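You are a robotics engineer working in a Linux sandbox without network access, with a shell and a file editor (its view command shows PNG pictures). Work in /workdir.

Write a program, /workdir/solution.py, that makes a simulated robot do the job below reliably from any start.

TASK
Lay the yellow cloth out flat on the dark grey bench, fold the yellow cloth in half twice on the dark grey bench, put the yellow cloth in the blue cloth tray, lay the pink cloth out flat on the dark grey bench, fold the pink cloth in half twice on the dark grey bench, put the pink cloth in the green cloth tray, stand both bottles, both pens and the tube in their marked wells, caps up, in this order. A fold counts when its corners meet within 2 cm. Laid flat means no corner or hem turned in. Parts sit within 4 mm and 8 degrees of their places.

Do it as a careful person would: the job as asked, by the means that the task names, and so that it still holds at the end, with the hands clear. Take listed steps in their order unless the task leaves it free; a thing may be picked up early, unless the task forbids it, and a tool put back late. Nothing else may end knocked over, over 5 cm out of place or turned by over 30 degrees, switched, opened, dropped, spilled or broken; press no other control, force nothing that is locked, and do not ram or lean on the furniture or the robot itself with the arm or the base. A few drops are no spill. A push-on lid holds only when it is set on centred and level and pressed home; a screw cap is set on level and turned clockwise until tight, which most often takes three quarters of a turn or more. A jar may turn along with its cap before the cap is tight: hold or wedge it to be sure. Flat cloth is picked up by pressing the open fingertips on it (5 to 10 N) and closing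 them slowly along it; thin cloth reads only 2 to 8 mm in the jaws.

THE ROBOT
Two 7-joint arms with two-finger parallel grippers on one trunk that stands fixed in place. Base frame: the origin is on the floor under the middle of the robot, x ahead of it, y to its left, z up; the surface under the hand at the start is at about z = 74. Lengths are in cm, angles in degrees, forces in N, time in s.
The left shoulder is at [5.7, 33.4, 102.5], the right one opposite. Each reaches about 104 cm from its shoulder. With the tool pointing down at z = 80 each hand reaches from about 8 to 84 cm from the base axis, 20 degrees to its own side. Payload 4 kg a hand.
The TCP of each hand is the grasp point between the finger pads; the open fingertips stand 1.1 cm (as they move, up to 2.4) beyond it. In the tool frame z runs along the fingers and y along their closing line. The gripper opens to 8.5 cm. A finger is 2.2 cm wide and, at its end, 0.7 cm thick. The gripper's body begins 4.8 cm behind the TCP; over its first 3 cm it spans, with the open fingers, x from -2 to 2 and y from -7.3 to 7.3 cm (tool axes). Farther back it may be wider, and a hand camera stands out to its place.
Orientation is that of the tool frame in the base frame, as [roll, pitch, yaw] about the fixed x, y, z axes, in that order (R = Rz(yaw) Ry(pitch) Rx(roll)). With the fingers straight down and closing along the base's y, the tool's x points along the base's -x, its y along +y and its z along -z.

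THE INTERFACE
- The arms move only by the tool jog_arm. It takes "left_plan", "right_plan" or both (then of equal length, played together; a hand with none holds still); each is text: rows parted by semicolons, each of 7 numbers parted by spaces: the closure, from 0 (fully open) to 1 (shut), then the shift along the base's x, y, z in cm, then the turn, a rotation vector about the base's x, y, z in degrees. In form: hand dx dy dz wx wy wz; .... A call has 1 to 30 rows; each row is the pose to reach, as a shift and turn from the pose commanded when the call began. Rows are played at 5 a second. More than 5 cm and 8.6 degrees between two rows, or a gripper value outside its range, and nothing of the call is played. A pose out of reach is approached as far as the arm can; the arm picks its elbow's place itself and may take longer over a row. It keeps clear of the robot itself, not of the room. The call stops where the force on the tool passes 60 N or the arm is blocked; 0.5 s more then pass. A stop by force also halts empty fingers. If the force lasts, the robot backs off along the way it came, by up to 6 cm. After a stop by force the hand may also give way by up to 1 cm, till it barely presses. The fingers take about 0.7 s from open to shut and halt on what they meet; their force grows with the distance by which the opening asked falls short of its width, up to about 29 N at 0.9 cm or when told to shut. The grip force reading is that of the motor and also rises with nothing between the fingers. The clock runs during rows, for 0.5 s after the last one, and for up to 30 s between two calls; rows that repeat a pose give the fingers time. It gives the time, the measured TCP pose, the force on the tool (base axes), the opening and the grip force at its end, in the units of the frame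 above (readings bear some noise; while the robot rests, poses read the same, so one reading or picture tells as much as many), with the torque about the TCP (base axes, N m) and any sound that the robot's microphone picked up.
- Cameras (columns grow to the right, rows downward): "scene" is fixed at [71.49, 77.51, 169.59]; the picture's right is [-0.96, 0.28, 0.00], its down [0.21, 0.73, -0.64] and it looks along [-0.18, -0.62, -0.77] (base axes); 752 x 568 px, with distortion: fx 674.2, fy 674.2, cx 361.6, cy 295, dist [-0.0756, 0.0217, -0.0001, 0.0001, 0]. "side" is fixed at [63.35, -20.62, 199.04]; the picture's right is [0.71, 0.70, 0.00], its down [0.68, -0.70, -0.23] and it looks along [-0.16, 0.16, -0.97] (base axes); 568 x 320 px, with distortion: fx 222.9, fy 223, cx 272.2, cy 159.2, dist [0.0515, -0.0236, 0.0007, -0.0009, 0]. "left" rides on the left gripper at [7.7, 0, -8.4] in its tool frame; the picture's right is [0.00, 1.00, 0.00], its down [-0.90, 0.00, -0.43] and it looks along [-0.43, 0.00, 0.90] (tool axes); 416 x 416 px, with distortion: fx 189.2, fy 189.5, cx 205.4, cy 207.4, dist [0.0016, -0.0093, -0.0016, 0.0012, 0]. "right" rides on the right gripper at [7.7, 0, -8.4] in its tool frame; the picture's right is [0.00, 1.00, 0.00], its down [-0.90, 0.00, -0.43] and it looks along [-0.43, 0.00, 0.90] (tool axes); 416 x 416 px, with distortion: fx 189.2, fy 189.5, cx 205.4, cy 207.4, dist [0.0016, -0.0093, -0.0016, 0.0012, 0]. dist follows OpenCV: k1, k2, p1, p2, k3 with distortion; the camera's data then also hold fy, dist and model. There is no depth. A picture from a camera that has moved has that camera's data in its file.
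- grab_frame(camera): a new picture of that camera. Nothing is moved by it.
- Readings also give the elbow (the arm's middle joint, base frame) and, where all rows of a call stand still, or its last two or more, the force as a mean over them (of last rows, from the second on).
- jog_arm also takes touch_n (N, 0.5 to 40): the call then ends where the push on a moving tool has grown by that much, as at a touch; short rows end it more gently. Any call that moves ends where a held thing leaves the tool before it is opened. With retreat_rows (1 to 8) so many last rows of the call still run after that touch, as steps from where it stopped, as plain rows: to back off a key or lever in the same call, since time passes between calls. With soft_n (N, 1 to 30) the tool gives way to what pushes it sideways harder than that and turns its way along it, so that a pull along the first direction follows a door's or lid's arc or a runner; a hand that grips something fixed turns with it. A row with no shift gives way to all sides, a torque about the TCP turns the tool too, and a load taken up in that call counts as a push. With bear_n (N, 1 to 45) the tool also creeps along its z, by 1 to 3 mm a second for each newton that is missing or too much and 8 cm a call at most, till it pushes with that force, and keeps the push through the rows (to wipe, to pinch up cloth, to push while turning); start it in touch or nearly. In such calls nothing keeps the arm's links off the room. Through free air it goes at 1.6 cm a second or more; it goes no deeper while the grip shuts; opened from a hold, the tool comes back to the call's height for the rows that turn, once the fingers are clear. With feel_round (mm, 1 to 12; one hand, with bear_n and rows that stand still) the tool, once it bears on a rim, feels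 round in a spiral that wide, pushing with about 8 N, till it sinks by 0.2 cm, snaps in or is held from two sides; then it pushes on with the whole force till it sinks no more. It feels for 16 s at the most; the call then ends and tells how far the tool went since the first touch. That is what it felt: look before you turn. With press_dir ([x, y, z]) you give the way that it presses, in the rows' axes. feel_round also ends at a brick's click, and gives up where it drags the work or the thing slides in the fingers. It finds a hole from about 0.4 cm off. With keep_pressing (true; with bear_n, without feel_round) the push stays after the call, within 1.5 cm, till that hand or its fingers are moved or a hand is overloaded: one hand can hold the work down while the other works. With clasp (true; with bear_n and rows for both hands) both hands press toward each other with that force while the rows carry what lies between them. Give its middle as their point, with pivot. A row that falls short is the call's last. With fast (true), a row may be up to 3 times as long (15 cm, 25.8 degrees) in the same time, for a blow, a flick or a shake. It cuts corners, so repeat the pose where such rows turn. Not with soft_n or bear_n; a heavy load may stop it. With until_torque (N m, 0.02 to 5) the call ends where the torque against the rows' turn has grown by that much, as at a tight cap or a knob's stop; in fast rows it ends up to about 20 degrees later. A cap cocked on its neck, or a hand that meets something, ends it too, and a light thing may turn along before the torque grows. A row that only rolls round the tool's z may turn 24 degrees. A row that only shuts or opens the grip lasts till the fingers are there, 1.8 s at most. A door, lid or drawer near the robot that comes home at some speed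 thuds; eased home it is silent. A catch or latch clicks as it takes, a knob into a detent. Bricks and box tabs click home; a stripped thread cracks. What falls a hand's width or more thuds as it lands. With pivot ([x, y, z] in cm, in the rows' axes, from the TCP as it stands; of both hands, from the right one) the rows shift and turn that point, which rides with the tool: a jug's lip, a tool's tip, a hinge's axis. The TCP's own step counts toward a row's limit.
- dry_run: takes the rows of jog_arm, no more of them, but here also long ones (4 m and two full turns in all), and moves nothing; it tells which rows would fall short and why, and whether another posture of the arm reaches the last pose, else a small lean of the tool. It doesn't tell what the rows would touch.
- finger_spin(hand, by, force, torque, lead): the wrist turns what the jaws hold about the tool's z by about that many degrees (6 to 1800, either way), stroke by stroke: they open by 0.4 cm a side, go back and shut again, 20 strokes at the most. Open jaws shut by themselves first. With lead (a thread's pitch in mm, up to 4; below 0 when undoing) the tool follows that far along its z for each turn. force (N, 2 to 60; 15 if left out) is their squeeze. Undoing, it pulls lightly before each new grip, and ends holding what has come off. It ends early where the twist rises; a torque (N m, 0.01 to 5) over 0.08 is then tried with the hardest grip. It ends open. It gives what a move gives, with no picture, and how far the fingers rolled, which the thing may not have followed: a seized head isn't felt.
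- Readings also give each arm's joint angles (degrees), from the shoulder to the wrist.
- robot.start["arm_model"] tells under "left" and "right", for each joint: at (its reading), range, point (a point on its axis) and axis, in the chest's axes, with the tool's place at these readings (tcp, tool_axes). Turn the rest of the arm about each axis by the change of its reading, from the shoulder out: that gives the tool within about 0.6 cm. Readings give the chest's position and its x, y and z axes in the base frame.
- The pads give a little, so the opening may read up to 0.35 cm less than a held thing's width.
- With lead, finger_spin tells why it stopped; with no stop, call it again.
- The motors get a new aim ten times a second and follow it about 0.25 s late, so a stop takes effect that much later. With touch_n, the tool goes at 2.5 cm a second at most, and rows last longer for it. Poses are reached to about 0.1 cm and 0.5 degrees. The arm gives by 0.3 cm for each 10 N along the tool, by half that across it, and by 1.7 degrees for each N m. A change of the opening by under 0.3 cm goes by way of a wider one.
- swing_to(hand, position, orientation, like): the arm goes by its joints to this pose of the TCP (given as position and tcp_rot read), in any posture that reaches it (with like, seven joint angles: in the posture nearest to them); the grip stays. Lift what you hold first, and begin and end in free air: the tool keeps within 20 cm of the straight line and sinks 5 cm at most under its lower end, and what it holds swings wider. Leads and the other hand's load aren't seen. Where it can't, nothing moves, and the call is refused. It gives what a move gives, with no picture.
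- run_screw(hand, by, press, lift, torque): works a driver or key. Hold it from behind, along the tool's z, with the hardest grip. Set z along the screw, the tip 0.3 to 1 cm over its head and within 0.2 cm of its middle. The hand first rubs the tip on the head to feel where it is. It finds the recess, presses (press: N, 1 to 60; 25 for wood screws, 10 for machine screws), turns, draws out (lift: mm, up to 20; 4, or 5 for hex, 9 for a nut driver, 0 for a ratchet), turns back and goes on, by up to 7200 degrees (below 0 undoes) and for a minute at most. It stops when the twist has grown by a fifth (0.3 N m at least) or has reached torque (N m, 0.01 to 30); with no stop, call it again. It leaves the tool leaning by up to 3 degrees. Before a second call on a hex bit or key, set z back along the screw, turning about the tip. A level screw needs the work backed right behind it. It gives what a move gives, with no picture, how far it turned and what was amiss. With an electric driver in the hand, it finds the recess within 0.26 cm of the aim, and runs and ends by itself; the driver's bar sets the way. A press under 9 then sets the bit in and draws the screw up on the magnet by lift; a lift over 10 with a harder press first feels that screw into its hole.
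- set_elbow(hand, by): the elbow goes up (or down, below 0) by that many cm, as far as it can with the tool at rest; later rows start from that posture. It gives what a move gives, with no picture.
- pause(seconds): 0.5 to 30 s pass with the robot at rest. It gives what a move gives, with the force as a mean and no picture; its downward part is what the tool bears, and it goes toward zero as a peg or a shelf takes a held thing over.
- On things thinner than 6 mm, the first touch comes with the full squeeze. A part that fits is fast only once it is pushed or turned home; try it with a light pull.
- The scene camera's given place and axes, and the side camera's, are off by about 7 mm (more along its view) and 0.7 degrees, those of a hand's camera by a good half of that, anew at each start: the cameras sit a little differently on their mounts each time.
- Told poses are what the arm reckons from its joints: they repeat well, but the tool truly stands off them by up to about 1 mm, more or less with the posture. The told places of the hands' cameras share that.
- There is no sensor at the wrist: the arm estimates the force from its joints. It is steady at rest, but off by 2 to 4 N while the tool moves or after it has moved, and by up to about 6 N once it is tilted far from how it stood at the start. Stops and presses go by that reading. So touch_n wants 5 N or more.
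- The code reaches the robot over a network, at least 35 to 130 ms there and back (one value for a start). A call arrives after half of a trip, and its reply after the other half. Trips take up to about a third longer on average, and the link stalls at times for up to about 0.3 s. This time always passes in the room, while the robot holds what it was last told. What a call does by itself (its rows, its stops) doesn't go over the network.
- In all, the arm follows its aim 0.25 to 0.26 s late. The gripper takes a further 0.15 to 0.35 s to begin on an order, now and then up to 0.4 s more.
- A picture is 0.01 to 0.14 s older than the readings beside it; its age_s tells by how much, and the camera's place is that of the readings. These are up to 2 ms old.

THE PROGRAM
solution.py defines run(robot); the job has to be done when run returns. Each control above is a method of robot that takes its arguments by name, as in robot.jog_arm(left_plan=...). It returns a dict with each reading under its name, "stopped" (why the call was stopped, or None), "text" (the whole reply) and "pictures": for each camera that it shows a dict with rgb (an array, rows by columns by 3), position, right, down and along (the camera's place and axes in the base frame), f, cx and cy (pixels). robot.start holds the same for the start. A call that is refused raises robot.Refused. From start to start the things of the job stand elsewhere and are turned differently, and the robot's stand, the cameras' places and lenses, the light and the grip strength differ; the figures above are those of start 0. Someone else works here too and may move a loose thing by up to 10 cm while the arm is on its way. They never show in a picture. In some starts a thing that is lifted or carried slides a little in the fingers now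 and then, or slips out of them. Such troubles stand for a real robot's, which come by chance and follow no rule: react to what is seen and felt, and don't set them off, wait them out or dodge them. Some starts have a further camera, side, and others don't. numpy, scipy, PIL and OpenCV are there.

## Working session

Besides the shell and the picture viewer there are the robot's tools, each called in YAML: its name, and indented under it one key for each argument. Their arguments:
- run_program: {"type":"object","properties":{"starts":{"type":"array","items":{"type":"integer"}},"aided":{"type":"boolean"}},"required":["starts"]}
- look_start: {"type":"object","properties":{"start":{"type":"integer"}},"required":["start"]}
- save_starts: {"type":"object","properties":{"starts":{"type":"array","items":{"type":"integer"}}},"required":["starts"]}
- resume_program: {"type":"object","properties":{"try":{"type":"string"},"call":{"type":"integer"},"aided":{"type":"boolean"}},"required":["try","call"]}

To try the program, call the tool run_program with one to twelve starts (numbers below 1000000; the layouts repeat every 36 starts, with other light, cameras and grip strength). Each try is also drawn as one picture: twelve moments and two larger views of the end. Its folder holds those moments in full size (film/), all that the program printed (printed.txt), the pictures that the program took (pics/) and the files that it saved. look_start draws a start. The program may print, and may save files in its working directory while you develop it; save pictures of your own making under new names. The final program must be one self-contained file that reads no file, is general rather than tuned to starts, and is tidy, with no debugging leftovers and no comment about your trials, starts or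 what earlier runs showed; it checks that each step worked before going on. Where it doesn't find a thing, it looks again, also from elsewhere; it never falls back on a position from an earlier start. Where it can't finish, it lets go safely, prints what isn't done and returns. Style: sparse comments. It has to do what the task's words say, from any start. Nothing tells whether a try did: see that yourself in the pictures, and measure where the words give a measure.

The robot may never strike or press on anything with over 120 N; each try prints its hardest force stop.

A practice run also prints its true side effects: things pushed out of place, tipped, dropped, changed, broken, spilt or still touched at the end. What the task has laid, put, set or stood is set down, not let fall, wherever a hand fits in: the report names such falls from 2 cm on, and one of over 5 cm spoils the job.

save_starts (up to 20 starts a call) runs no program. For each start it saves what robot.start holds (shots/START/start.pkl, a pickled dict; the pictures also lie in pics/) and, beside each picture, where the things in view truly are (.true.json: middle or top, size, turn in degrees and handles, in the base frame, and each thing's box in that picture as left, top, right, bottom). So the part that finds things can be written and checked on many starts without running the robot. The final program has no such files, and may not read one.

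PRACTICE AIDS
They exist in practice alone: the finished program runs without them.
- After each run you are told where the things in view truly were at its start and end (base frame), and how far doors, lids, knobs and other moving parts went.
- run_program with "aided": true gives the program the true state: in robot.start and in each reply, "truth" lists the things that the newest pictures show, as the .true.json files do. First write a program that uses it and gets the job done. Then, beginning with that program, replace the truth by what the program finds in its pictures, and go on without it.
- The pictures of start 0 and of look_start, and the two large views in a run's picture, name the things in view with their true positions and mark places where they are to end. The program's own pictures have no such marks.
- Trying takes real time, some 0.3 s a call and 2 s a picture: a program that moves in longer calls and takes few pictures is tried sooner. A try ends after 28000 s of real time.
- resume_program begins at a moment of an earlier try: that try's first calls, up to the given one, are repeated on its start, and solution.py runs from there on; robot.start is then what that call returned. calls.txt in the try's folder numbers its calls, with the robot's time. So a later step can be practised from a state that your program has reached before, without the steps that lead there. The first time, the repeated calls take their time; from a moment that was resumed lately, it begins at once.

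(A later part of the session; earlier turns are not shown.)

```bash
cd /workdir && wc -l src/* && cat src/10_core* src/20_view*
```

```text
  252 src/10_core.py
  155 src/20_view.py
  116 src/30_shape.py
  446 src/40_cloth.py
  195 src/50_find.py
  275 src/60_kit.py
  178 src/80_job.py
 1617 total
"""Flattens and folds two cloths, lays them in their trays and stands the cleaning kit in its block."""
import itertools
import math
from collections import namedtuple
from functools import cached_property, partial

import cv2
import numpy as np
from scipy.optimize import least_squares, minimize
from scipy.spatial.transform import Rotation
import time, pickle  #D
T0, LIMIT = time.time(), 48  #D
LOG = open("log.txt", "w", buffering=1)  #D
def log(*a): print(*[np.round(x, 2).tolist() if isinstance(x, (np.ndarray, float)) else x for x in a], file=LOG)  #D

BENCH = 74.0
HANDS = ("left", "right")
SIDE = {"left": 1, "right": -1}
OTHER = {"left": "right", "right": "left"}
SHOULDER = {"left": np.array([5.7, 33.4, 102.5]), "right": np.array([5.7, -33.4, 102.5])}
WRIST = 30.95
REACH = 70.5
JAW = 8.5


class Trouble(Exception):
    """A step that could not be done."""


def unit(v):
    v = np.asarray(v, float)
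    return v / max(np.linalg.norm(v), 1e-9)


def norm(v):
    return float(np.linalg.norm(v))


def heading(angle):
    return np.array([math.cos(math.radians(angle)), math.sin(math.radians(angle))])


def bearing(v):
    return math.degrees(math.atan2(v[1], v[0]))


def across(v):
    return np.array([-v[1], v[0]])


def at(xy, z):
    return np.array([xy[0], xy[1], z], float)


def wrap(angle, near=0.0, period=360.0):
    return (angle - near + period / 2) % period - period / 2 + near


def closure(width):
    return float(np.clip(1 - width / JAW, 0, 1))


# ---------------------------------------------------------------- motion

class Pose(namedtuple("Pose", "p yaw lean grip")):
    """TCP place; yaw 0 has the camera toward the robot; lean is where the fingers point, in degrees from down."""

    @property
    def axes(self):
        tilt = Rotation.from_rotvec([self.lean[1], -self.lean[0], 0], degrees=True)
        return (tilt * Rotation.from_euler("z", self.yaw, degrees=True)).as_matrix() @ np.diag([-1.0, 1.0, -1.0])

    @property
    def wrist(self):
        return self.p - WRIST * self.axes[:, 2]

    def spheres(self):
        """Rough shape of the hand and wrist: middles and radii."""
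        half = JAW * (1 - self.grip) / 2
        finger = [(0.55, half + 0.4, 1.2, 0.75), (-0.55, half + 0.4, 1.2, 0.75), (0, half + 0.7, -0.8, 1.2),
                  (0, half + 1.3, -3.4, 1.6), (0, 2.8 + half * 0.55, -6.8, 2.2)]
        shape = np.array([(x, side * y, z, r) for x, y, z, r in finger for side in (1, -1)] + [
            (0, 0, -10.5, 4.2), (7.7, 0, -9.7, 2.8), (5, 0, -14, 2), (-4.5, 0, -15, 2.6), (0, 0, -17, 4.8),
            (0, 0, -23, 6.3), (0, 0, -30, 7)])
        return np.column_stack([self.p + shape[:, :3] @ self.axes.T, shape[:, 3]])

    def but(self, **changes):
        return self._replace(**{k: np.array(v, float) if k in ("p", "lean") else v for k, v in changes.items()})

    def shifted(self, by):
        return self.but(p=self.p + by)

    def toward(self, other, part):
        return Pose(*(a + part * (b - a) for a, b in zip(self, other)))


def pose(p, yaw, lean=(0, 0), grip=0.0):
    return Pose(np.array(p, float), float(yaw), np.array(lean, float), grip)


def pose_from(hand, p, axes, grip):
    z = axes[:, 2]
    lean = unit(z[:2]) * math.degrees(math.acos(np.clip(-z[2], -1, 1)))
    upright = Rotation.from_rotvec([-lean[1], lean[0], 0], degrees=True).apply(axes[:, 0])
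    return pose(p, wrap(bearing(-upright), 146 * SIDE[hand]), lean, grip)


def gap(first, second):
    """Least distance between two sets of spheres."""
    if not len(first) or not len(second):
        return math.inf
    return float((np.linalg.norm(first[:, None, :3] - second[:, :3], axis=-1) - first[:, 3:] - second[:, 3]).min())


def in_reach(hand, q):
    return norm(q.wrist - SHOULDER[hand]) <= REACH


def reaching(hand, q):
    """The pose, leaned away from the shoulder as far as its place needs."""
    out = unit((q.p - SHOULDER[hand])[:2])
    for extra in range(0, 60, 2):
        leaned = q.but(lean=q.lean + extra * out)
        if in_reach(hand, leaned):
            break
    return leaned


def overlooking(hand, xy, height, yaw):
    """The hand above a place or, if that is too far, nearer the shoulder and pointing at it."""
    out = unit(xy - SHOULDER[hand][:2])
    for lean in range(0, 60, 2):
        q = pose(at(xy - height * math.tan(math.radians(lean)) * out, BENCH + height), yaw, lean * out)
        if in_reach(hand, q):
            break
    return q


def resting(hand):
    return pose([38, 36 * SIDE[hand], BENCH + 30], 150 * SIDE[hand])


class Rig:
    """The two arms and their cameras."""

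    def __init__(self, robot):
        self.robot = robot
        self.now = dict(robot.start)
        self.grip = {h: closure(self.width(h)) for h in HANDS}
        self.mount = {h: np.zeros(6) for h in HANDS}
        self.truth = robot.start.get("truth")  #D
        self.calls = 0  #D

    def width(self, hand):
        return self.now[hand + "_gripper_width"]

    def force(self, hand):
        return np.array(self.now[hand + "_force"], float)

    def pose(self, hand):
        axes = Rotation.from_euler("xyz", self.now[hand + "_tcp_rot"], degrees=True).as_matrix()
        return pose_from(hand, self.now[hand + "_position"], axes, self.grip[hand])

    def call(self, control, **arguments):
        t0 = time.time()  #D
        if t0 - T0 > LIMIT * 60: raise Trouble("time")  #D
        self.calls += 1  #D
        reply = getattr(self.robot, control)(**arguments)
        self.now.update(reply)
        self.truth = reply.get("truth") or self.truth  #D
        if control != "dry_run": log("#%d" % self.calls, control[:4], "%.0fs t=%.1f" % (time.time() - t0, self.now["clock"]), *[" ".join([h[0], *("%.1f" % v for v in self.pose(h).p), "y%.0f" % self.pose(h).yaw, "l%.0f,%.0f" % tuple(self.pose(h).lean), "F%.0f,%.0f,%.0f" % tuple(self.force(h)), "w%.2f/%.0f" % (self.width(h), self.now[h + "_grip_force"])]) for h in HANDS if h + "_plan" in arguments or h == arguments.get("hand")], arguments.get("camera", ""), {k: v for k, v in arguments.items() if k not in ("left_plan", "right_plan", "camera")} or "", (reply.get("stopped") or "")[:200])  #D
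        return reply

    def look(self, hand):
        picture = self.call("grab_frame", camera=hand)["pictures"][hand]
        return View(picture, hand, self.mount[hand])

    def plan_text(self, hand, poses):
        start = self.pose(hand)
        turns = Rotation.from_matrix([q.axes @ start.axes.T for q in poses]).as_rotvec(degrees=True)
        return "; ".join(" ".join("%.3f" % v for v in (q.grip, *(q.p - start.p), *turn)) for q, turn in zip(poses, turns))

    def play(self, rows, **options):
        """Runs each hand's poses as rows; tells why they were stopped, if they were."""
        for first in range(0, max(map(len, rows.values())), 30):
            part = {h: poses[first:first + 30] for h, poses in rows.items()}
            plans = {h + "_plan": self.plan_text(h, poses) for h, poses in part.items()}
            self.grip.update({h: poses[-1].grip for h, poses in part.items()})
            stopped = self.call("jog_arm", **plans, **options)["stopped"]
            if stopped:
                return stopped
        return None

    def rows_for(self, ways, step, turn_step=7.8):
        ways = {h: w if isinstance(w, list) else [w] for h, w in ways.items()}
        rows = {h: [] for h in ways}
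        last = {h: self.pose(h) for h in ways}
        for i in range(max(map(len, ways.values()))):
            goal = {h: w[min(i, len(w) - 1)] for h, w in ways.items()}
            count = 1
            for h, q in goal.items():
                turn = abs(q.yaw - last[h].yaw) + 0.3 * norm(q.lean - last[h].lean), norm(q.lean - last[h].lean)
                count = max(count, math.ceil(norm(q.p - last[h].p) / step), math.ceil(math.hypot(*turn) / turn_step))
            for h, q in goal.items():
                rows[h] += [last[h].toward(q, (j + 1) / count) for j in range(count)]
            last = goal
        return rows

    def can_follow(self, hand, way):
        rows = self.rows_for({hand: way}, 40, 40)[hand]
        try:
            reply = self.call("dry_run", **{hand + "_plan": self.plan_text(hand, rows)})
        except self.robot.Refused as refusal:
            log("dry refused", str(refusal)[:150])  #D
            return False
        if any("fall short" in key for key in reply): log("dry", len(rows), reply["text"][:170])  #D
        return not any("fall short" in key for key in reply)

    def move(self, ways, step=4.5, hold=0, **options):
        """Takes each hand through its waypoints, the hands in step with each other."""
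        return self.play({h: r + r[-1:] * hold for h, r in self.rows_for(ways, step).items()}, **options)

    def travel(self, goals):
        """Goes through free air, round the other hand if it is in the way."""
        here = {h: self.pose(h) for h in HANDS}

        def route(spread, rise):
            ways = {}
            for h, goal in goals.items():
                z = max(here[h].p[2], goal.p[2], BENCH + rise)
                wide = [q.but(p=at(q.p + [0, spread * SIDE[h], 0], z)) for q in (here[h], goal)]
                ways[h] = [reaching(h, q) for q in wide] + [goal] if spread else [goal]
            return ways

        def clearance(ways):
            rows = self.rows_for(ways, 4.5)
            count = len(next(iter(rows.values())))
            return min(gap(*(rows.get(h, [here[h]] * count)[i].spheres() for h in HANDS)) for i in range(count))

        routes = [route(spread, rise) for spread, rise in ((0, 0), (4, 0), (9, 0), (15, 0), (15, 30))]
        ways = next((r for r in routes if clearance(r) > 0.5), None) or max(routes, key=clearance)
        for attempt in range(3):
            stopped = self.move(ways)
            if not stopped:
                return
            ways = route(6 * (attempt + 1), 20)
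        raise Trouble(f"an arm could not get to its place: {stopped}")

    def thing(self, name):  #D
        tr = self.truth.get("things", self.truth) if isinstance(self.truth, dict) else self.truth  #D
        return next((t for t in tr or [] if t["name"] == name and "centre" in t), None)  #D


# ---------------------------------------------------------------- pictures

CLEAR_ROWS = 232
MAP_CORNER, MAP_SHAPE, CELL = np.array([12.0, -66.0]), (470, 660), 0.2
# Hue range and least saturation, once the bench is made neutral grey.
COLOURS = {
    "yellow": (41, 60, 0.42), "pink": (-26, -2, 0.24), "red": (-4, 14, 0.42), "orange": (26, 46, 0.34),
    "green": (105, 165, 0.2), "blue": (205, 232, 0.3),
}


class View:
    """A hand camera's picture, with the camera's mounting error taken out."""

    def __init__(self, picture, hand, mount):
        self.picture, self.hand = picture, hand
        self.rgb = picture["rgb"]
        self.focal = np.array([picture["f"], picture.get("fy", picture["f"])])
        self.middle = np.array([picture["cx"], picture["cy"]])
        self.dist = np.array(picture.get("dist", np.zeros(5)), float)
        self.shades = {}
        self.remount(mount)

    def remount(self, mount):
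        told = np.array([self.picture[k] for k in ("right", "down", "along")], float).T
        self.place = np.array(self.picture["position"], float) + told @ mount[:3]
        self.axes = told @ Rotation.from_rotvec(mount[3:], degrees=True).as_matrix()

    def project(self, points):
        d = (np.asarray(points, float) - self.place) @ self.axes
        x, y = (d[..., i] / np.maximum(d[..., 2], 1e-3) for i in (0, 1))
        k1, k2, p1, p2, _ = self.dist
        r = np.minimum(x * x + y * y, 3.0)
        gain = 1 + k1 * r + k2 * r * r
        u = x * gain + 2 * p1 * x * y + p2 * (r + 2 * x * x)
        v = y * gain + p1 * (r + 2 * y * y) + 2 * p2 * x * y
        return np.stack([u, v], -1) * self.focal + self.middle

    def rays(self, pixels):
        plain = ((np.asarray(pixels, float).reshape(-1, 2) - self.middle) / self.focal)[:, None]
        xy = cv2.undistortPoints(plain, np.eye(3), self.dist)[:, 0]
        return np.column_stack([xy, np.ones(len(xy))]) @ self.axes.T

    def on_level(self, pixels, z):
        rays = self.rays(pixels)
        return (self.place + rays * ((z - self.place[2]) / rays[:, 2:]))[:, :2]

    def read(self, image, points):
        """The image at a grid of points in space, and which of them it shows."""
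        uv = self.project(points).astype(np.float32)
        seen = (uv.min(-1) > 2) & (uv[..., 0] < image.shape[1] - 3) & (uv[..., 1] < CLEAR_ROWS)
        return cv2.remap(image, uv[..., 0], uv[..., 1], cv2.INTER_LINEAR), seen

    def from_above(self, image, z):
        """The image as a map of the level z (rows along x, columns along y), and where it shows that level."""
        points = MAP_CORNER + CELL * np.moveaxis(np.indices(MAP_SHAPE), 0, -1)
        return self.read(image, np.dstack([points, np.full(MAP_SHAPE, z)]))

    @cached_property
    def clear(self):
        """The pixels that the open fingers don't cover."""
        rows, columns = np.indices(self.rgb.shape[:2])
        return (rows < CLEAR_ROWS) | ((rows < 315) & (np.abs(columns - self.middle[0]) < 22))

    @cached_property
    def hsv(self):
        """Hue, saturation and brightness, with the bench as neutral grey of brightness 1."""
        rgb = cv2.GaussianBlur(self.rgb.astype(np.float32), (0, 0), 0.6)
        pixels = np.argwhere(np.ones((CLEAR_ROWS // 4, rgb.shape[1] // 4))) * 4
        places, samples = self.on_level(pixels[:, ::-1], BENCH), rgb[pixels[:, 0], pixels[:, 1]]
        dull = np.ptp(samples, axis=1) < 0.33 * samples.max(1)
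        central = dull & (np.abs(places - [58, 0]) < [26, 38]).all(1)
        samples = samples[central if central.sum() > 300 else dull]
        low, high = np.percentile(samples.sum(1), [20, 50])
        grey = samples[(samples.sum(1) >= low) & (samples.sum(1) <= high)].mean(0)
        return cv2.cvtColor(rgb / grey, cv2.COLOR_RGB2HSV)

    def shade(self, colour):
        """From 1 where a pixel has the colour to -1 where it has not."""
        if colour not in self.shades:
            hue, saturation, light = np.moveaxis(self.hsv, -1, 0)
            if colour == "white":
                fit = np.minimum((light - 1.55) / 0.3, (0.3 - saturation) / 0.1)
            elif colour == "black":
                fit = np.minimum((0.72 - light) / 0.15, (0.45 - saturation) / 0.1)
            else:
                low, high, least = COLOURS[colour]
                inside = (high - low) / 2 - np.abs(wrap(hue - (low + high) / 2))
                fit = np.minimum(np.minimum(inside / 2, (saturation - least) / 0.12), (light - 0.3) / 0.1)
            self.shades[colour] = np.clip(fit, -1, 1).astype(np.float32)
        return self.shades[colour]


def blend(views, images, z):
    """Mean map of the level z over the views that show each place; -1 where none does."""
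    maps = [view.from_above(image, z) for view, image in zip(views, images)]
    count = sum(seen.astype(np.float32) for _, seen in maps)
    return np.where(count > 0, sum(image * seen for image, seen in maps) / np.maximum(count, 1), -1), count > 0


def blobs(mask):
    """The mask's connected pieces, largest first."""
    count, labels, stats, _ = cv2.connectedComponentsWithStats(mask.astype(np.uint8))
    return (labels == i for i in sorted(range(1, count), key=lambda i: -stats[i, cv2.CC_STAT_AREA]))


def outline(mask):
    contours = cv2.findContours(mask.astype(np.uint8), cv2.RETR_EXTERNAL, cv2.CHAIN_APPROX_NONE)[0]
    return max(contours, key=len)[:, 0, ::-1]


def calibrate(views):
    """The camera's offset from its told place that makes the rays to like marks in the views meet."""
    z = BENCH + 1
    maps = []
    for view in views:
        light = np.log(view.rgb.astype(np.float32).mean(2) + 10)
        light, seen = view.from_above(light, z)
        detail = cv2.GaussianBlur(light, (0, 0), 1) - cv2.GaussianBlur(light, (0, 0), 12)
        maps.append((np.clip(128 + 110 * detail, 0, 255).astype(np.uint8), cv2.erode(seen.astype(np.uint8), np.ones((21, 21)))))
    pairs = []
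    for i, j in itertools.permutations(range(len(views)), 2):
        (first, seen_first), (second, seen_second) = maps[i], maps[j]
        marks = cv2.goodFeaturesToTrack(first, 120, 0.03, 6, mask=seen_first & seen_second, blockSize=7)
        if marks is None:
            continue
        there, found, misfit = cv2.calcOpticalFlowPyrLK(first, second, marks, None, winSize=(13, 13), maxLevel=2)
        back = cv2.calcOpticalFlowPyrLK(second, first, there, None, winSize=(13, 13), maxLevel=2)[0]
        good = (found[:, 0] == 1) & (np.linalg.norm(back - marks, axis=-1)[:, 0] < 0.4) & (misfit[:, 0] < 12)
        if good.any():
            places = [np.column_stack([MAP_CORNER + CELL * m[good, 0, ::-1], np.full(good.sum(), z)]) for m in (marks, there)]
            pairs.append((views[i], views[i].project(places[0]), views[j], views[j].project(places[1])))

    def misses(mount):
        for view in views:
            view.remount(mount)
        gaps = [mount / 0.25 * 0.05]
        for first, pixels, second, others in pairs:
            rays, base = first.rays(pixels), second.place - first.place
            normal = np.cross(rays, base)
            other = second.rays(others)
            gap = np.sum(normal * other, 1) / np.linalg.norm(normal, axis=1) / np.linalg.norm(other, axis=1)
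            gaps.append(gap * (second.place[2] - z))
        return np.concatenate(gaps)

    mount = np.zeros(6)
    for scale in (0.3, 0.1, 0.05):
        mount = least_squares(misses, mount, loss="cauchy", f_scale=scale).x
    for view in views:
        view.remount(mount)
    left = misses(mount)  #D
    log("mount", mount, "marks", len(left), "median gap", float(np.median(np.abs(left))))  #D
    return mount
```

```bash
cd /workdir && cat src/40_cloth*
```

```text
# ---------------------------------------------------------------- cloth handling

ROUNDS = 16
PINCH = 6.0
YAWS = (-12, 258)
HIGH = BENCH + 13
SMOOTH = 0.13
FROM_HEM, FROM_SIDE = 3.9, 1.8
PRESS = {"bear_n": 8, "press_dir": [0, 0, -1]}
Spot = namedtuple("Spot", "xy closings flat")


def tip_length(width):
    return float(np.interp(width, [0, 3.2, 5, 6, JAW], [2.57, 2.5, 2.25, 2.05, 1.2]))


def touching(xy, yaw, lean, width, level=BENCH):
    """The pose whose fingertips just touch the level at xy."""
    angle = math.radians(norm(lean))
    tip = tip_length(width)
    z = level + tip * math.cos(angle) + 1.1 * math.sin(angle)
    return pose(at(xy - tip * math.sin(angle) * unit(lean), z), yaw, lean, closure(width))


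def yaw_range(hand):
    return sorted(SIDE[hand] * y for y in YAWS)


def yaws_for(hand, closing):
    low, high = yaw_range(hand)
    return np.arange(low + (bearing(closing) - 90 - low) % 180, high, 180)


def turned(poses, angle, middle=None):
    """The hands turned as one about their middle, and moved to another."""
    own = np.mean([q.p for q in poses.values()], axis=0)
    spin = Rotation.from_euler("z", angle, degrees=True).as_matrix()
    return {h: q.but(p=(own if middle is None else middle) + spin @ ((q.p - own) * [1, 1, 0]), lean=spin[:2, :2] @ q.lean,
                     yaw=float(np.clip(q.yaw + angle, *yaw_range(h)))) for h, q in poses.items()}


def line_of(poses):
    return (poses["left"].p - poses["right"].p)[:2]


class Cloths:
    """Flattening and folding in the free part of the bench beside the trays."""

    def __init__(self, rig):
        self.rig, self.centre = rig, None
        self.obstacles = np.zeros((0, 4))
        self.random = np.random.default_rng(0)
        self.led = np.zeros(2)
        self.variant = 0  #D

    def observe(self, colour, around=None, level=BENCH + 0.2):
        around = self.centre if around is None else around
        self.colour = colour  #D
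        patch = None
        for attempt, shift in enumerate([(0, 0), (0, 0), (20, 0), (0, 20), (0, -24), (22, -24)]):
            middle = patch.middle if patch else around + shift
            yaws = {h: 180 * SIDE[h] if attempt else self.rig.pose(h).yaw for h in HANDS}
            self.rig.travel({h: overlooking(h, middle + [0, 12.5 * SIDE[h]], 33, yaws[h]) for h in HANDS})
            patch = find_patch([self.rig.look(h) for h in HANDS], colour, level)
            if patch: self.report(patch, colour)  #D
            if patch and (patch.whole or attempt >= 2):
                return patch
        raise Trouble(f"the {colour} cloth was not found")

    def report(self, patch, colour):  #D
        t = self.rig.thing(colour + " cloth")  #D
        c = np.array(t["own_corners"]) if t else np.zeros((4, 3))  #D
        log("SEEN", colour, "area %.0f" % patch.area, np.round(patch.sides, 1), "dent", patch.dent, "whole" if patch.whole else "CUT", "FLAT" if patch.spans(CLOTH, CLOTH, 1.0, 0.7) else "", "TRUE", t and t["lies_open"], t and t["top_z"], np.round(np.linalg.norm(c - np.roll(c, -1, 0), axis=1), 1), "at", c.tolist())  #D
        pickle.dump((self.rig.calls, colour, patch.rim, c), open("seen.pkl", "ab"))  #D

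    # ---- choosing grips

    def grip_options(self, hand, spot):
        """Ways to put the open fingertips on a spot, with what each costs."""
        options = []
        leans = range(-32, 33, 8) if spot.flat else range(-48, 49, 8)
        for rank, closing in enumerate(spot.closings):
            for yaw, lean in itertools.product(yaws_for(hand, closing), leans):
                q = touching(spot.xy, yaw, lean * across(closing), PINCH)
                if in_reach(hand, q) and in_reach(hand, q.shifted([0, 0, 5])) and gap(q.spheres(), self.obstacles) > 0.7:
                    options.append((0.4 * rank + abs(lean) / 14 + (lean / 30) ** 2 + abs(yaw - 146 * SIDE[hand]) / 110, q))
        return sorted(options, key=lambda option: option[0])[:24]

    def pair_plan(self, spots, goal, stops=()):
        """The cheapest poses for both hands that stay clear of each other, also while their line turns to the goal."""
        turn = wrap(goal - bearing(spots["left"].xy - spots["right"].xy))
        if abs(turn) > 115:
            return math.inf, None

        def moments(plan):
            yield from (turned(plan, part * turn) for part in (0, 0.5, 1))
            yield from ({**plan, h: plan[h].shifted([0, 0, up])} for h in HANDS if not spots[h].flat for up in (5, 11))
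            yield from ({h: reaching(h, q) for h, q in turned(plan, turn, stop).items()} for stop in stops)

        options = [[(cost + abs(q.yaw + turn - np.clip(q.yaw + turn, *yaw_range(h))) / 20, q)
                    for cost, q in self.grip_options(h, spots[h])] for h in HANDS]
        pairs = [(a + b, {"left": p, "right": q}) for (a, p), (b, q) in itertools.product(*options)]
        for cost, plan in sorted(pairs, key=lambda pair: pair[0]):
            if all(gap(*(q.spheres() for q in moment.values())) > 0.8 for moment in moments(plan)):
                strain = sum(norm(reaching(h, q).lean - q.lean) for stop in stops for h, q in turned(plan, turn, stop).items())
                return cost + abs(turn) / 90 + strain / 10, plan
        return math.inf, None

    def best_pair(self, candidates):
        """Poses and spots for the cheapest of (cost, spot, spot) that the hands can do."""
        least, best = math.inf, (None, None)
        for cost, a, b in sorted(candidates, key=lambda c: c[0])[:16]:
            for spots in ({"left": a, "right": b}, {"left": b, "right": a}):
                if cost + 0.5 < least:
                    effort, plan = self.pair_plan(spots, 90)
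                    if cost + effort / 2 < least:
                        least, best = cost + effort / 2, (plan, spots)
        return best

    @staticmethod
    def fold_spot(patch, xy):
        over = bearing(patch.over_creases(xy))
        return Spot(xy, [heading(over + a) for a in (0, 30, -30, 60, -60, 90)], False)

    @staticmethod
    def hem_spot(patch, xy, inward):
        """A spot for a flat pinch across a hem, if the cloth is smooth there and both fingers are on it."""
        xy = xy + FROM_HEM * inward
        if patch.roughness(xy) < SMOOTH and patch.sample(patch.depth, [xy + 3.3 * inward, xy - 2.8 * inward]).min() > 0.3:
            return Spot(xy, [inward], True)
        return None

    def corner_spot(self, patch, corner, side):
        along = corner.edges[side]
        inward = across(along) * np.sign(across(along) @ corner.edges[1 - side])
        return self.hem_spot(patch, corner.xy + FROM_SIDE * along, inward)

    def hem_grips(self, patch):
        """Pairs of spots at both ends of a whole hem."""
        for a, b in itertools.permutations(patch.corners, 2):
            along = unit(b.xy - a.xy)
            length = norm(b.xy - a.xy)
            if CLOTH - 2.3 < length < CLOTH + 1.5 and a.edges[0] @ along > 0.88 and b.edges[1] @ along < -0.88:
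                spots = self.corner_spot(patch, a, 0), self.corner_spot(patch, b, 1)
                if all(spots):
                    yield abs(length - CLOTH) - 3 + 15 * sum(patch.roughness(s.xy) for s in spots), *spots

    def corner_grips(self, patch):
        """Pairs of a spot at a free corner and one far along its hem."""
        for corner, side in itertools.product(patch.corners, (0, 1)):
            turn = np.sign(across(corner.edges[side]) @ corner.edges[1 - side])
            first = self.corner_spot(patch, corner, side)
            points = patch.walk(corner.index, 1 - 2 * side)
            apart = np.linalg.norm(points - corner.xy, axis=1)
            for distance in np.arange(min(25.5, apart.max() - 0.5), 13, -1.5) if first else ():
                xy = points[np.argmax(apart > distance)]
                inward = turn * across(unit(xy - corner.xy))
                cost = 0.25 * (26 - distance) + 15 * patch.roughness(first.xy) + self.random.uniform(0, 0.5)
                second = distance < corner.runs[side] - 1 and self.hem_spot(patch, xy, inward)
                if second:
                    yield cost + 15 * patch.roughness(second.xy), first, second
                elif patch.sample(patch.depth, xy + 3 * inward) > 1.2:
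                    yield cost + 1.9 + 0.4 * max(0, distance - corner.runs[side]), first, self.fold_spot(patch, xy + 3 * inward)

    def heap_grips(self, patch):
        """Pairs of spots on the folds, far apart and to one side of the cloth."""
        ring = MAP_CORNER + CELL * outline(patch.depth > min(2.8, 0.7 * patch.depth.max()))
        spots = [self.fold_spot(patch, xy) for xy in ring[::10]]
        for a, b in itertools.combinations(spots, 2):
            apart = norm(a.xy - b.xy)
            aside = abs((patch.middle - a.xy) @ across(unit(b.xy - a.xy)))
            if apart > 11.5:
                yield 0.25 * max(0, 20 - apart) - 0.25 * aside + self.random.uniform(0, 1), a, b

    def choose(self, patch, stale):
        """Hems come first; the edge that was held last may be turned under, and chance helps out of a rut."""
        def weighed(candidates):
            for cost, a, b in candidates:
                ahead = unit((a.xy + b.xy) / 2 - patch.middle) @ self.led
                yield cost + max(ahead, 0) + self.random.uniform(0, 0.8 * stale), a, b

        plan, spots = self.best_pair(weighed([*self.hem_grips(patch), *self.corner_grips(patch)]))
        return (plan, spots) if plan else self.best_pair(self.heap_grips(patch))

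    # ---- moves

    def holds(self, hand):
        return self.rig.grip[hand] > 0.9 and self.rig.width(hand) > 0.09

    def hover(self, plan):
        self.rig.travel({h: reaching(h, q.but(p=at(q.p, HIGH))) for h, q in plan.items()})

    def tighten(self, hands):
        weak = [h for h in hands if self.holds(h) and self.rig.now[h + "_grip_force"] < 14]
        if weak:
            self.rig.play({h: [self.rig.pose(h).but(grip=g) for g in (0.948, 1.0, 1.0)] for h in weak})

    def shut(self, hands, **options):
        rig = self.rig
        grips = [*np.linspace(closure(PINCH), 0.985, 10 if options else 5)[1:], 0.948, 1.0]
        rig.play({h: [rig.pose(h).but(grip=g) for g in grips] for h in hands}, **options)
        self.tighten(hands)

    def pinch(self, plan):
        """Presses the open fingertips on flat cloth and draws them shut."""
        rig = self.rig
        rig.move({h: [q.shifted([0, 0, 4]), q.shifted([0, 0, 0.7])] for h, q in plan.items()})
        rig.play({h: [rig.pose(h)] * 6 for h in plan}, **PRESS)
        self.shut(plan, **PRESS)

    def pluck(self, plan, heights):
        """Takes only the topmost folds, so that no pile is crushed; goes deeper while the fingers stay empty."""
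        rig = self.rig
        for height in heights:
            rig.move({h: [rig.pose(h).but(grip=q.grip), q.shifted([0, 0, 6]), q.shifted([0, 0, height])] for h, q in plan.items()})
            self.shut(plan)
            rig.move({h: rig.pose(h).shifted([0, 0, 3.5]) for h in plan}, step=2)
            plan = {h: q for h, q in plan.items() if not self.holds(h)}
            if not plan:
                return
        rig.play({h: [rig.pose(h).but(grip=q.grip)] * 2 for h, q in plan.items()})
        self.pinch(plan)

    def take(self, patch, plan, spots):
        """Grips the spots; tells whether each hand got hold of cloth."""
        rig = self.rig
        flat = {h: q for h, q in plan.items() if spots[h].flat}
        if flat:
            self.pinch(flat)
            missed = {h: q for h, q in flat.items() if not self.holds(h)}
            if missed:
                rig.move({h: [rig.pose(h).shifted([0, 0, 2.5]), q.shifted([0, 0, 3])] for h, q in missed.items()}, hold=2)
                self.pinch(missed)
        if len(flat) < len(plan) and all(self.holds(h) for h in flat):
            self.pluck({h: q for h, q in plan.items() if h not in flat}, (3.0, 1.9, 0.9)[patch.area > 290:])
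        return all(self.holds(h) for h in plan)

    def carry(self, ways, step=3.0, **options):
        """Moves hands that hold the cloth; tells whether they all still do."""
        stopped = self.rig.move({h: [reaching(h, q) for q in way] for h, way in ways.items()}, step=step, **options)
        return not stopped and all(self.holds(h) for h in ways)

    def rise(self, hands):
        self.rig.move({h: reaching(h, self.rig.pose(h).but(p=at(self.rig.pose(h).p, max(HIGH, self.rig.pose(h).p[2])))) for h in hands})

    def let_go(self, hands):
        """Lays down what the hands hold, along a slope toward the middle of the free space; opens them and rises."""
        rig = self.rig
        held = [rig.pose(h).p for h in hands if self.holds(h)]
        if held and held[0][2] > BENCH + 8:
            drop = held[0][2] - BENCH - 6.5
            slope = [np.sign(self.centre[0] - held[0][0]) * min(drop, 24), 0, -drop]
            rig.move({h: reaching(h, rig.pose(h).shifted(slope)) for h in hands}, step=3)
        rig.play({h: [rig.pose(h).but(grip=closure(3))] * 3 for h in hands})
        self.rise(hands)

    def spread(self, hands, way, span=PINCH):
        """Sets the fingertips down and opens the leading one along the cloth, which draws the pinched ridge flat."""
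        rig = self.rig
        rig.play({h: [rig.pose(h)] * 5 for h in hands}, **PRESS)

        def opened(q, width):
            return q.but(p=q.p + at(width / 2 * way, tip_length(width) - tip_length(0) - 0.25), grip=closure(width))

        rig.play({h: [opened(rig.pose(h), width) for width in [*np.linspace(0, span, 9)[1:], span, span]] for h in hands})

    def draw(self, hands, way):
        """Draws the cloth along by its hem with shut fingertips, which pulls out the last pleat."""
        rig = self.rig
        steps = [(0, 2.5, closure(PINCH)), (1.2, 3.5, closure(1.5)), (2.4, 3.5, 1.0), (2.4, 1.3, 1.0)]
        rig.move({h: [rig.pose(h).shifted(at(d * way, z)).but(grip=grip) for d, z, grip in steps] for h in hands}, step=1)
        rig.play({h: [rig.pose(h)] * 5 for h in hands}, **PRESS)
        rig.move({h: rig.pose(h).shifted(at(7 * way, 0)) for h in hands}, step=1, **PRESS)

    def lift_off(self, hands):
        rig = self.rig
        for _ in range(2):
            if not rig.move({h: reaching(h, rig.pose(h).but(p=at(rig.pose(h).p, BENCH + 9), grip=min(rig.grip[h], 0.85))) for h in hands}):
                break

    def trail(self, hand, patch, start, end):
        """Lifts the cloth by one hand and lays it down from start to end."""
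        inner = MAP_CORNER + CELL * np.argwhere(patch.depth > 0.75 * patch.depth.max())
        spots = [self.fold_spot(patch, xy) for xy in [inner.mean(0), *self.random.choice(inner, 5)]]
        choices = [(cost + 0.4 * rank, q, spot) for rank, spot in enumerate(spots) for cost, q in self.grip_options(hand, spot)[:1]]
        if not choices:
            raise Trouble("a cloth is out of reach")
        _, q, spot = min(choices, key=lambda choice: choice[0])
        self.rig.travel({OTHER[hand]: resting(OTHER[hand])})
        self.hover({hand: q})
        self.led = np.zeros(2)
        if self.take(patch, {hand: q}, {hand: spot}):
            q = self.rig.pose(hand)
            way = [q.but(p=at(q.p, BENCH + 14))]
            way += [q.but(p=at(xy, BENCH + z), lean=(0, 0)) for xy, z in ((q.p, 34), (start, 34), (end, 6.5))]
            self.carry({hand: way}, step=3.5)
        self.let_go([hand])

    def hang(self, bulk, start, goal):
        """Peels the cloth off the bench and takes both hands to start, their line turned to the goal."""
        poses = {h: self.rig.pose(h) for h in HANDS}
        turn = wrap(goal - bearing(line_of(poses)))
        middle = (poses["left"].p + poses["right"].p)[:2] / 2
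        peeled = at(middle + 0.8 * bulk, BENCH + 14)
        stages = [turned(poses, 0, peeled)]
        for part in np.linspace(0, 1, 2 + int(abs(turn) / 25))[1:]:
            stages.append(turned(poses, part * turn, at(peeled + part * (start - peeled), peeled[2] + part ** 0.5 * (start[2] - peeled[2]))))
        return stages[-1] if self.carry({h: [stage[h] for stage in stages] for h in HANDS}, step=3.5) else None

    def lay(self, patch, spots):
        """Hangs the cloth between both hands, draws it taut and lays it down along x."""
        rig = self.rig
        line = line_of({h: rig.pose(h) for h in HANDS})
        bulk = float((patch.middle - rig.pose("left").p[:2]) @ across(unit(line)))
        way = np.array([1.0 if bulk > 0 else -1.0, 0.0])
        by_hem = all(spot.flat for spot in spots.values())
        whole_hem = by_hem and norm(line) > CLOTH - 6
        # The lower edge meets the bench at a low angle, so that it trails and is not turned under.
        path = [(-25, 29.5), (-25, 26), (-25, 26), (-17, 23.3), (-1, 6), (2, 6)] if by_hem else [(-21, 32), (5, 6.5), (11, 6.5)]
        poses = self.hang(bulk * across(unit(line)), at(self.centre + path[0][0] * way, BENCH + path[0][1]), 90)
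        self.led = way * (1 if whole_hem else 6)
        if not poses:
            return
        room = max((CLOTH - 2 if whole_hem else 34) - norm(line), 1)
        rig.move({h: rig.pose(h).shifted([0, SIDE[h] * room / 2, 0]) for h in HANDS}, step=0.5, touch_n=5)
        half = min(norm(line_of({h: rig.pose(h) for h in HANDS})) / 2 - 0.25, 15.5)
        log("LAY whole", whole_hem, "way", way[0], "span", norm(line), "taut", 2 * half + 0.5)  #D
        if by_hem: self.spy("hanging")  #D
        ways = {h: [poses[h].but(p=at(self.centre + d * way + [0, SIDE[h] * half], BENCH + z)) for d, z in path] for h in HANDS}
        if whole_hem:
            for h in HANDS:
                ways[h][-1] = ways[h][-1].but(lean=(0, 0))
                ways[h].append(ways[h][-1].shifted(at(-2.5 * way, -3.0)))
        if self.carry(ways, step=4.3 if by_hem else 3.5) and whole_hem:
            self.spread(HANDS, way)
            self.draw(HANDS, way)
            self.lift_off(HANDS)

    def spy(self, what):  #D
        self.rig.call("grab_frame", camera="scene")  #D
        t = self.rig.thing(self.colour + " cloth")  #D
        log("SPY", what, t and t["top_z"], t and t["own_corners"])  #D

    def unmoved(self, patch, hands):
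        """Whether the hovering hands see the cloth where it was."""
        views = [self.rig.look(h) for h in hands]
        shade, seen = blend(views, [v.shade(patch.colour) for v in views], patch.level)
        near = seen & (cv2.dilate(patch.mask, np.ones((41, 41))) > 0)
        wrong = cv2.erode((near & ((shade > 0) != (patch.mask > 0))).astype(np.uint8), np.ones((5, 5)))
        log("UNMOVED", wrong.sum() * CELL ** 2)  #D
        return wrong.sum() * CELL ** 2 < 6

    # ---- steps

    def flatten(self, colour, patch):
        """Lays the cloth down by the best two spots, again and again, till its outline is the full square."""
        best, stale, nearly = 0, 0, 0
        self.led = np.zeros(2)
        for _ in range(ROUNDS):
            nearly += patch.spans(CLOTH, CLOTH, 1.3, 1.3)
            if patch.spans(CLOTH, CLOTH, 1.0, 0.7) or (nearly > 3 and patch.spans(CLOTH, CLOTH, 1.3, 1.3)):
                return patch
            best, stale = max(best, patch.area), 0 if patch.area > best + 25 else stale + 1
            plan, spots = self.choose(patch, stale) if stale < 4 + 3 * (best > 600) else (None, None)
            log("ROUND", "stale", stale, plan and [(np.round(spots[h].xy, 1).tolist(), spots[h].flat) for h in HANDS])  #D
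            if plan:
                self.hover(plan)
                if self.take(patch, plan, spots):
                    self.lay(patch, spots)
                if any(self.rig.grip[h] > 0.9 for h in HANDS):
                    self.let_go(HANDS)
            else:
                self.fetch(patch)
                best = 0
            patch = self.observe(colour)
        raise Trouble(f"the {colour} cloth would not lie flat")

    def fetch(self, patch):
        """Brings the cloth to the middle of the free space with one hand, which also undoes its folds."""
        hand = "left" if patch.middle[1] > max(0, self.centre[1] - 8) else "right"
        self.trail(hand, patch, self.centre + [10, -8 * SIDE[hand]], self.centre + [-4, 8 * SIDE[hand]])

    def fold(self, patch, first):
        """Lifts the cloth along a middle line and lays the two hanging halves down together."""
        rig = self.rig
        quad = patch.quad
        middles = (quad + np.roll(quad, -1, 0)) / 2
        lines = [(middles[k], middles[k + 2]) for k in (0, 1)]
        a, b = min(lines, key=lambda line: abs(unit(line[1] - line[0])[0]) if first else norm(line[1] - line[0]))
        along = unit(b - a)
        inset = FROM_SIDE if first else (norm(b - a) - 10.4) / 2
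        ends = [Spot(xy, [across(along)], True) for xy in (a + inset * along, b - inset * along)]
        way = np.array([1.0, 0.0] if first else [0.0, -1.0])
        middle = np.array([42.0, self.centre[1] + 2] if first else [48.0, self.centre[1] + 1])
        stops = at(middle - 12 * way, BENCH + 18), at(middle + 14 * way, BENCH + 9)
        choices = [(*self.pair_plan(spots, goal, stops), spots, goal) for goal in ([90] if first else [0, 180])
                   for spots in (dict(zip(HANDS, ends)), dict(zip(HANDS, ends[::-1])))]
        _, plan, spots, goal = min(choices, key=lambda choice: choice[0])
        log("FOLD", first, goal, "variant", self.variant % 3, plan and [(np.round(q.p, 1).tolist(), round(q.yaw), np.round(q.lean).tolist()) for q in plan.values()])  #D
        if not plan:
            return self.fetch(patch)
        self.hover(plan)
        if self.unmoved(patch, HANDS) and self.take(patch, plan, spots):
            poses = self.hang(np.zeros(2), stops[0], goal)
            low = 3.6 if first else 4.2
            path, step = [(0, 15.5), (0, 15.5), (10, 12.3), (20, low + 1), (23, low)], 3.6
            if self.variant % 3 == 1: path, step = [(0, 15.8), (0, 15.8), (14, 11.5), (21, 6), (23, low)], 7.5  #D
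            if self.variant % 3 == 2: path, step = [(0, 15.3), (0, 15.3), (13, 12.3), (23, low)], 1.8  #D
            self.variant += 1  #D
            self.spy("hanging")  #D
            if poses and self.carry({h: [q.but(p=at(q.p[:2] + d * way, BENCH + z)) for d, z in path] for h, q in poses.items()}, step=step, **({"fast": True} if step > 5 else {})):
                self.spy("laid")  #D
                rig.move({h: rig.pose(h).but(grip=closure(4)) for h in HANDS}, hold=1)
                sweep = [(2.5, 0.3), (4.5, 1.5), (4.5, 7)] if first else [(2.5, 1.2), (3.5, 3), (3.5, 7)]
                rig.move({h: [reaching(h, rig.pose(h).shifted(at(d * way, z))) for d, z in sweep] for h in HANDS}, step=2.5)
        if any(rig.grip[h] > 0.9 for h in HANDS):
            self.let_go(HANDS)

    def put_in(self, patch, tray):
        """Takes the folded cloth by its last fold and draws it over the rim into the tray."""
        rig, hand = self.rig, "right"
        middles = (patch.quad + np.roll(patch.quad, -1, 0)) / 2
        k = int(np.argmin(middles[:, 1]))
        inward = unit(middles[k - 2] - middles[k])
        spot = Spot(middles[k] + FROM_HEM * inward, [inward], True)
        way = min((unit(edge) for edge in tray - np.roll(tray, 1, 0)), key=lambda edge: edge[1])
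        turn = wrap(bearing(way) - bearing(-inward))
        options = [q for _, q in self.grip_options(hand, spot) if YAWS[0] < -(q.yaw + turn) < YAWS[1]]
        if not options:
            return self.fetch(patch)
        rig.travel({"left": resting("left")})
        self.hover({hand: options[0]})
        if self.unmoved(patch, [hand]) and self.take(patch, {hand: options[0]}, {hand: spot}):
            q = rig.pose(hand)
            path = [(-15, 13.5), (-5, 11), (0.5, 6.5), (3, 5.4), (1.8, 4)]
            ways = [q.but(p=at(q.p[:2] + 5 * inward, BENCH + 14))]
            ways += [q.but(p=at(tray.mean(0) + d * way, BENCH + z), yaw=q.yaw + turn, lean=(0, 0)) for d, z in path]
            self.carry({hand: ways[:2]}, step=2.5); self.spy("hanging"); ways = ways[1:]  #D
            if self.carry({hand: ways}, step=2.5):
                self.spy("laid")  #D
                self.spread([hand], way, 5.3)
                self.lift_off([hand])
        if rig.grip[hand] > 0.9:
            self.let_go([hand])
```

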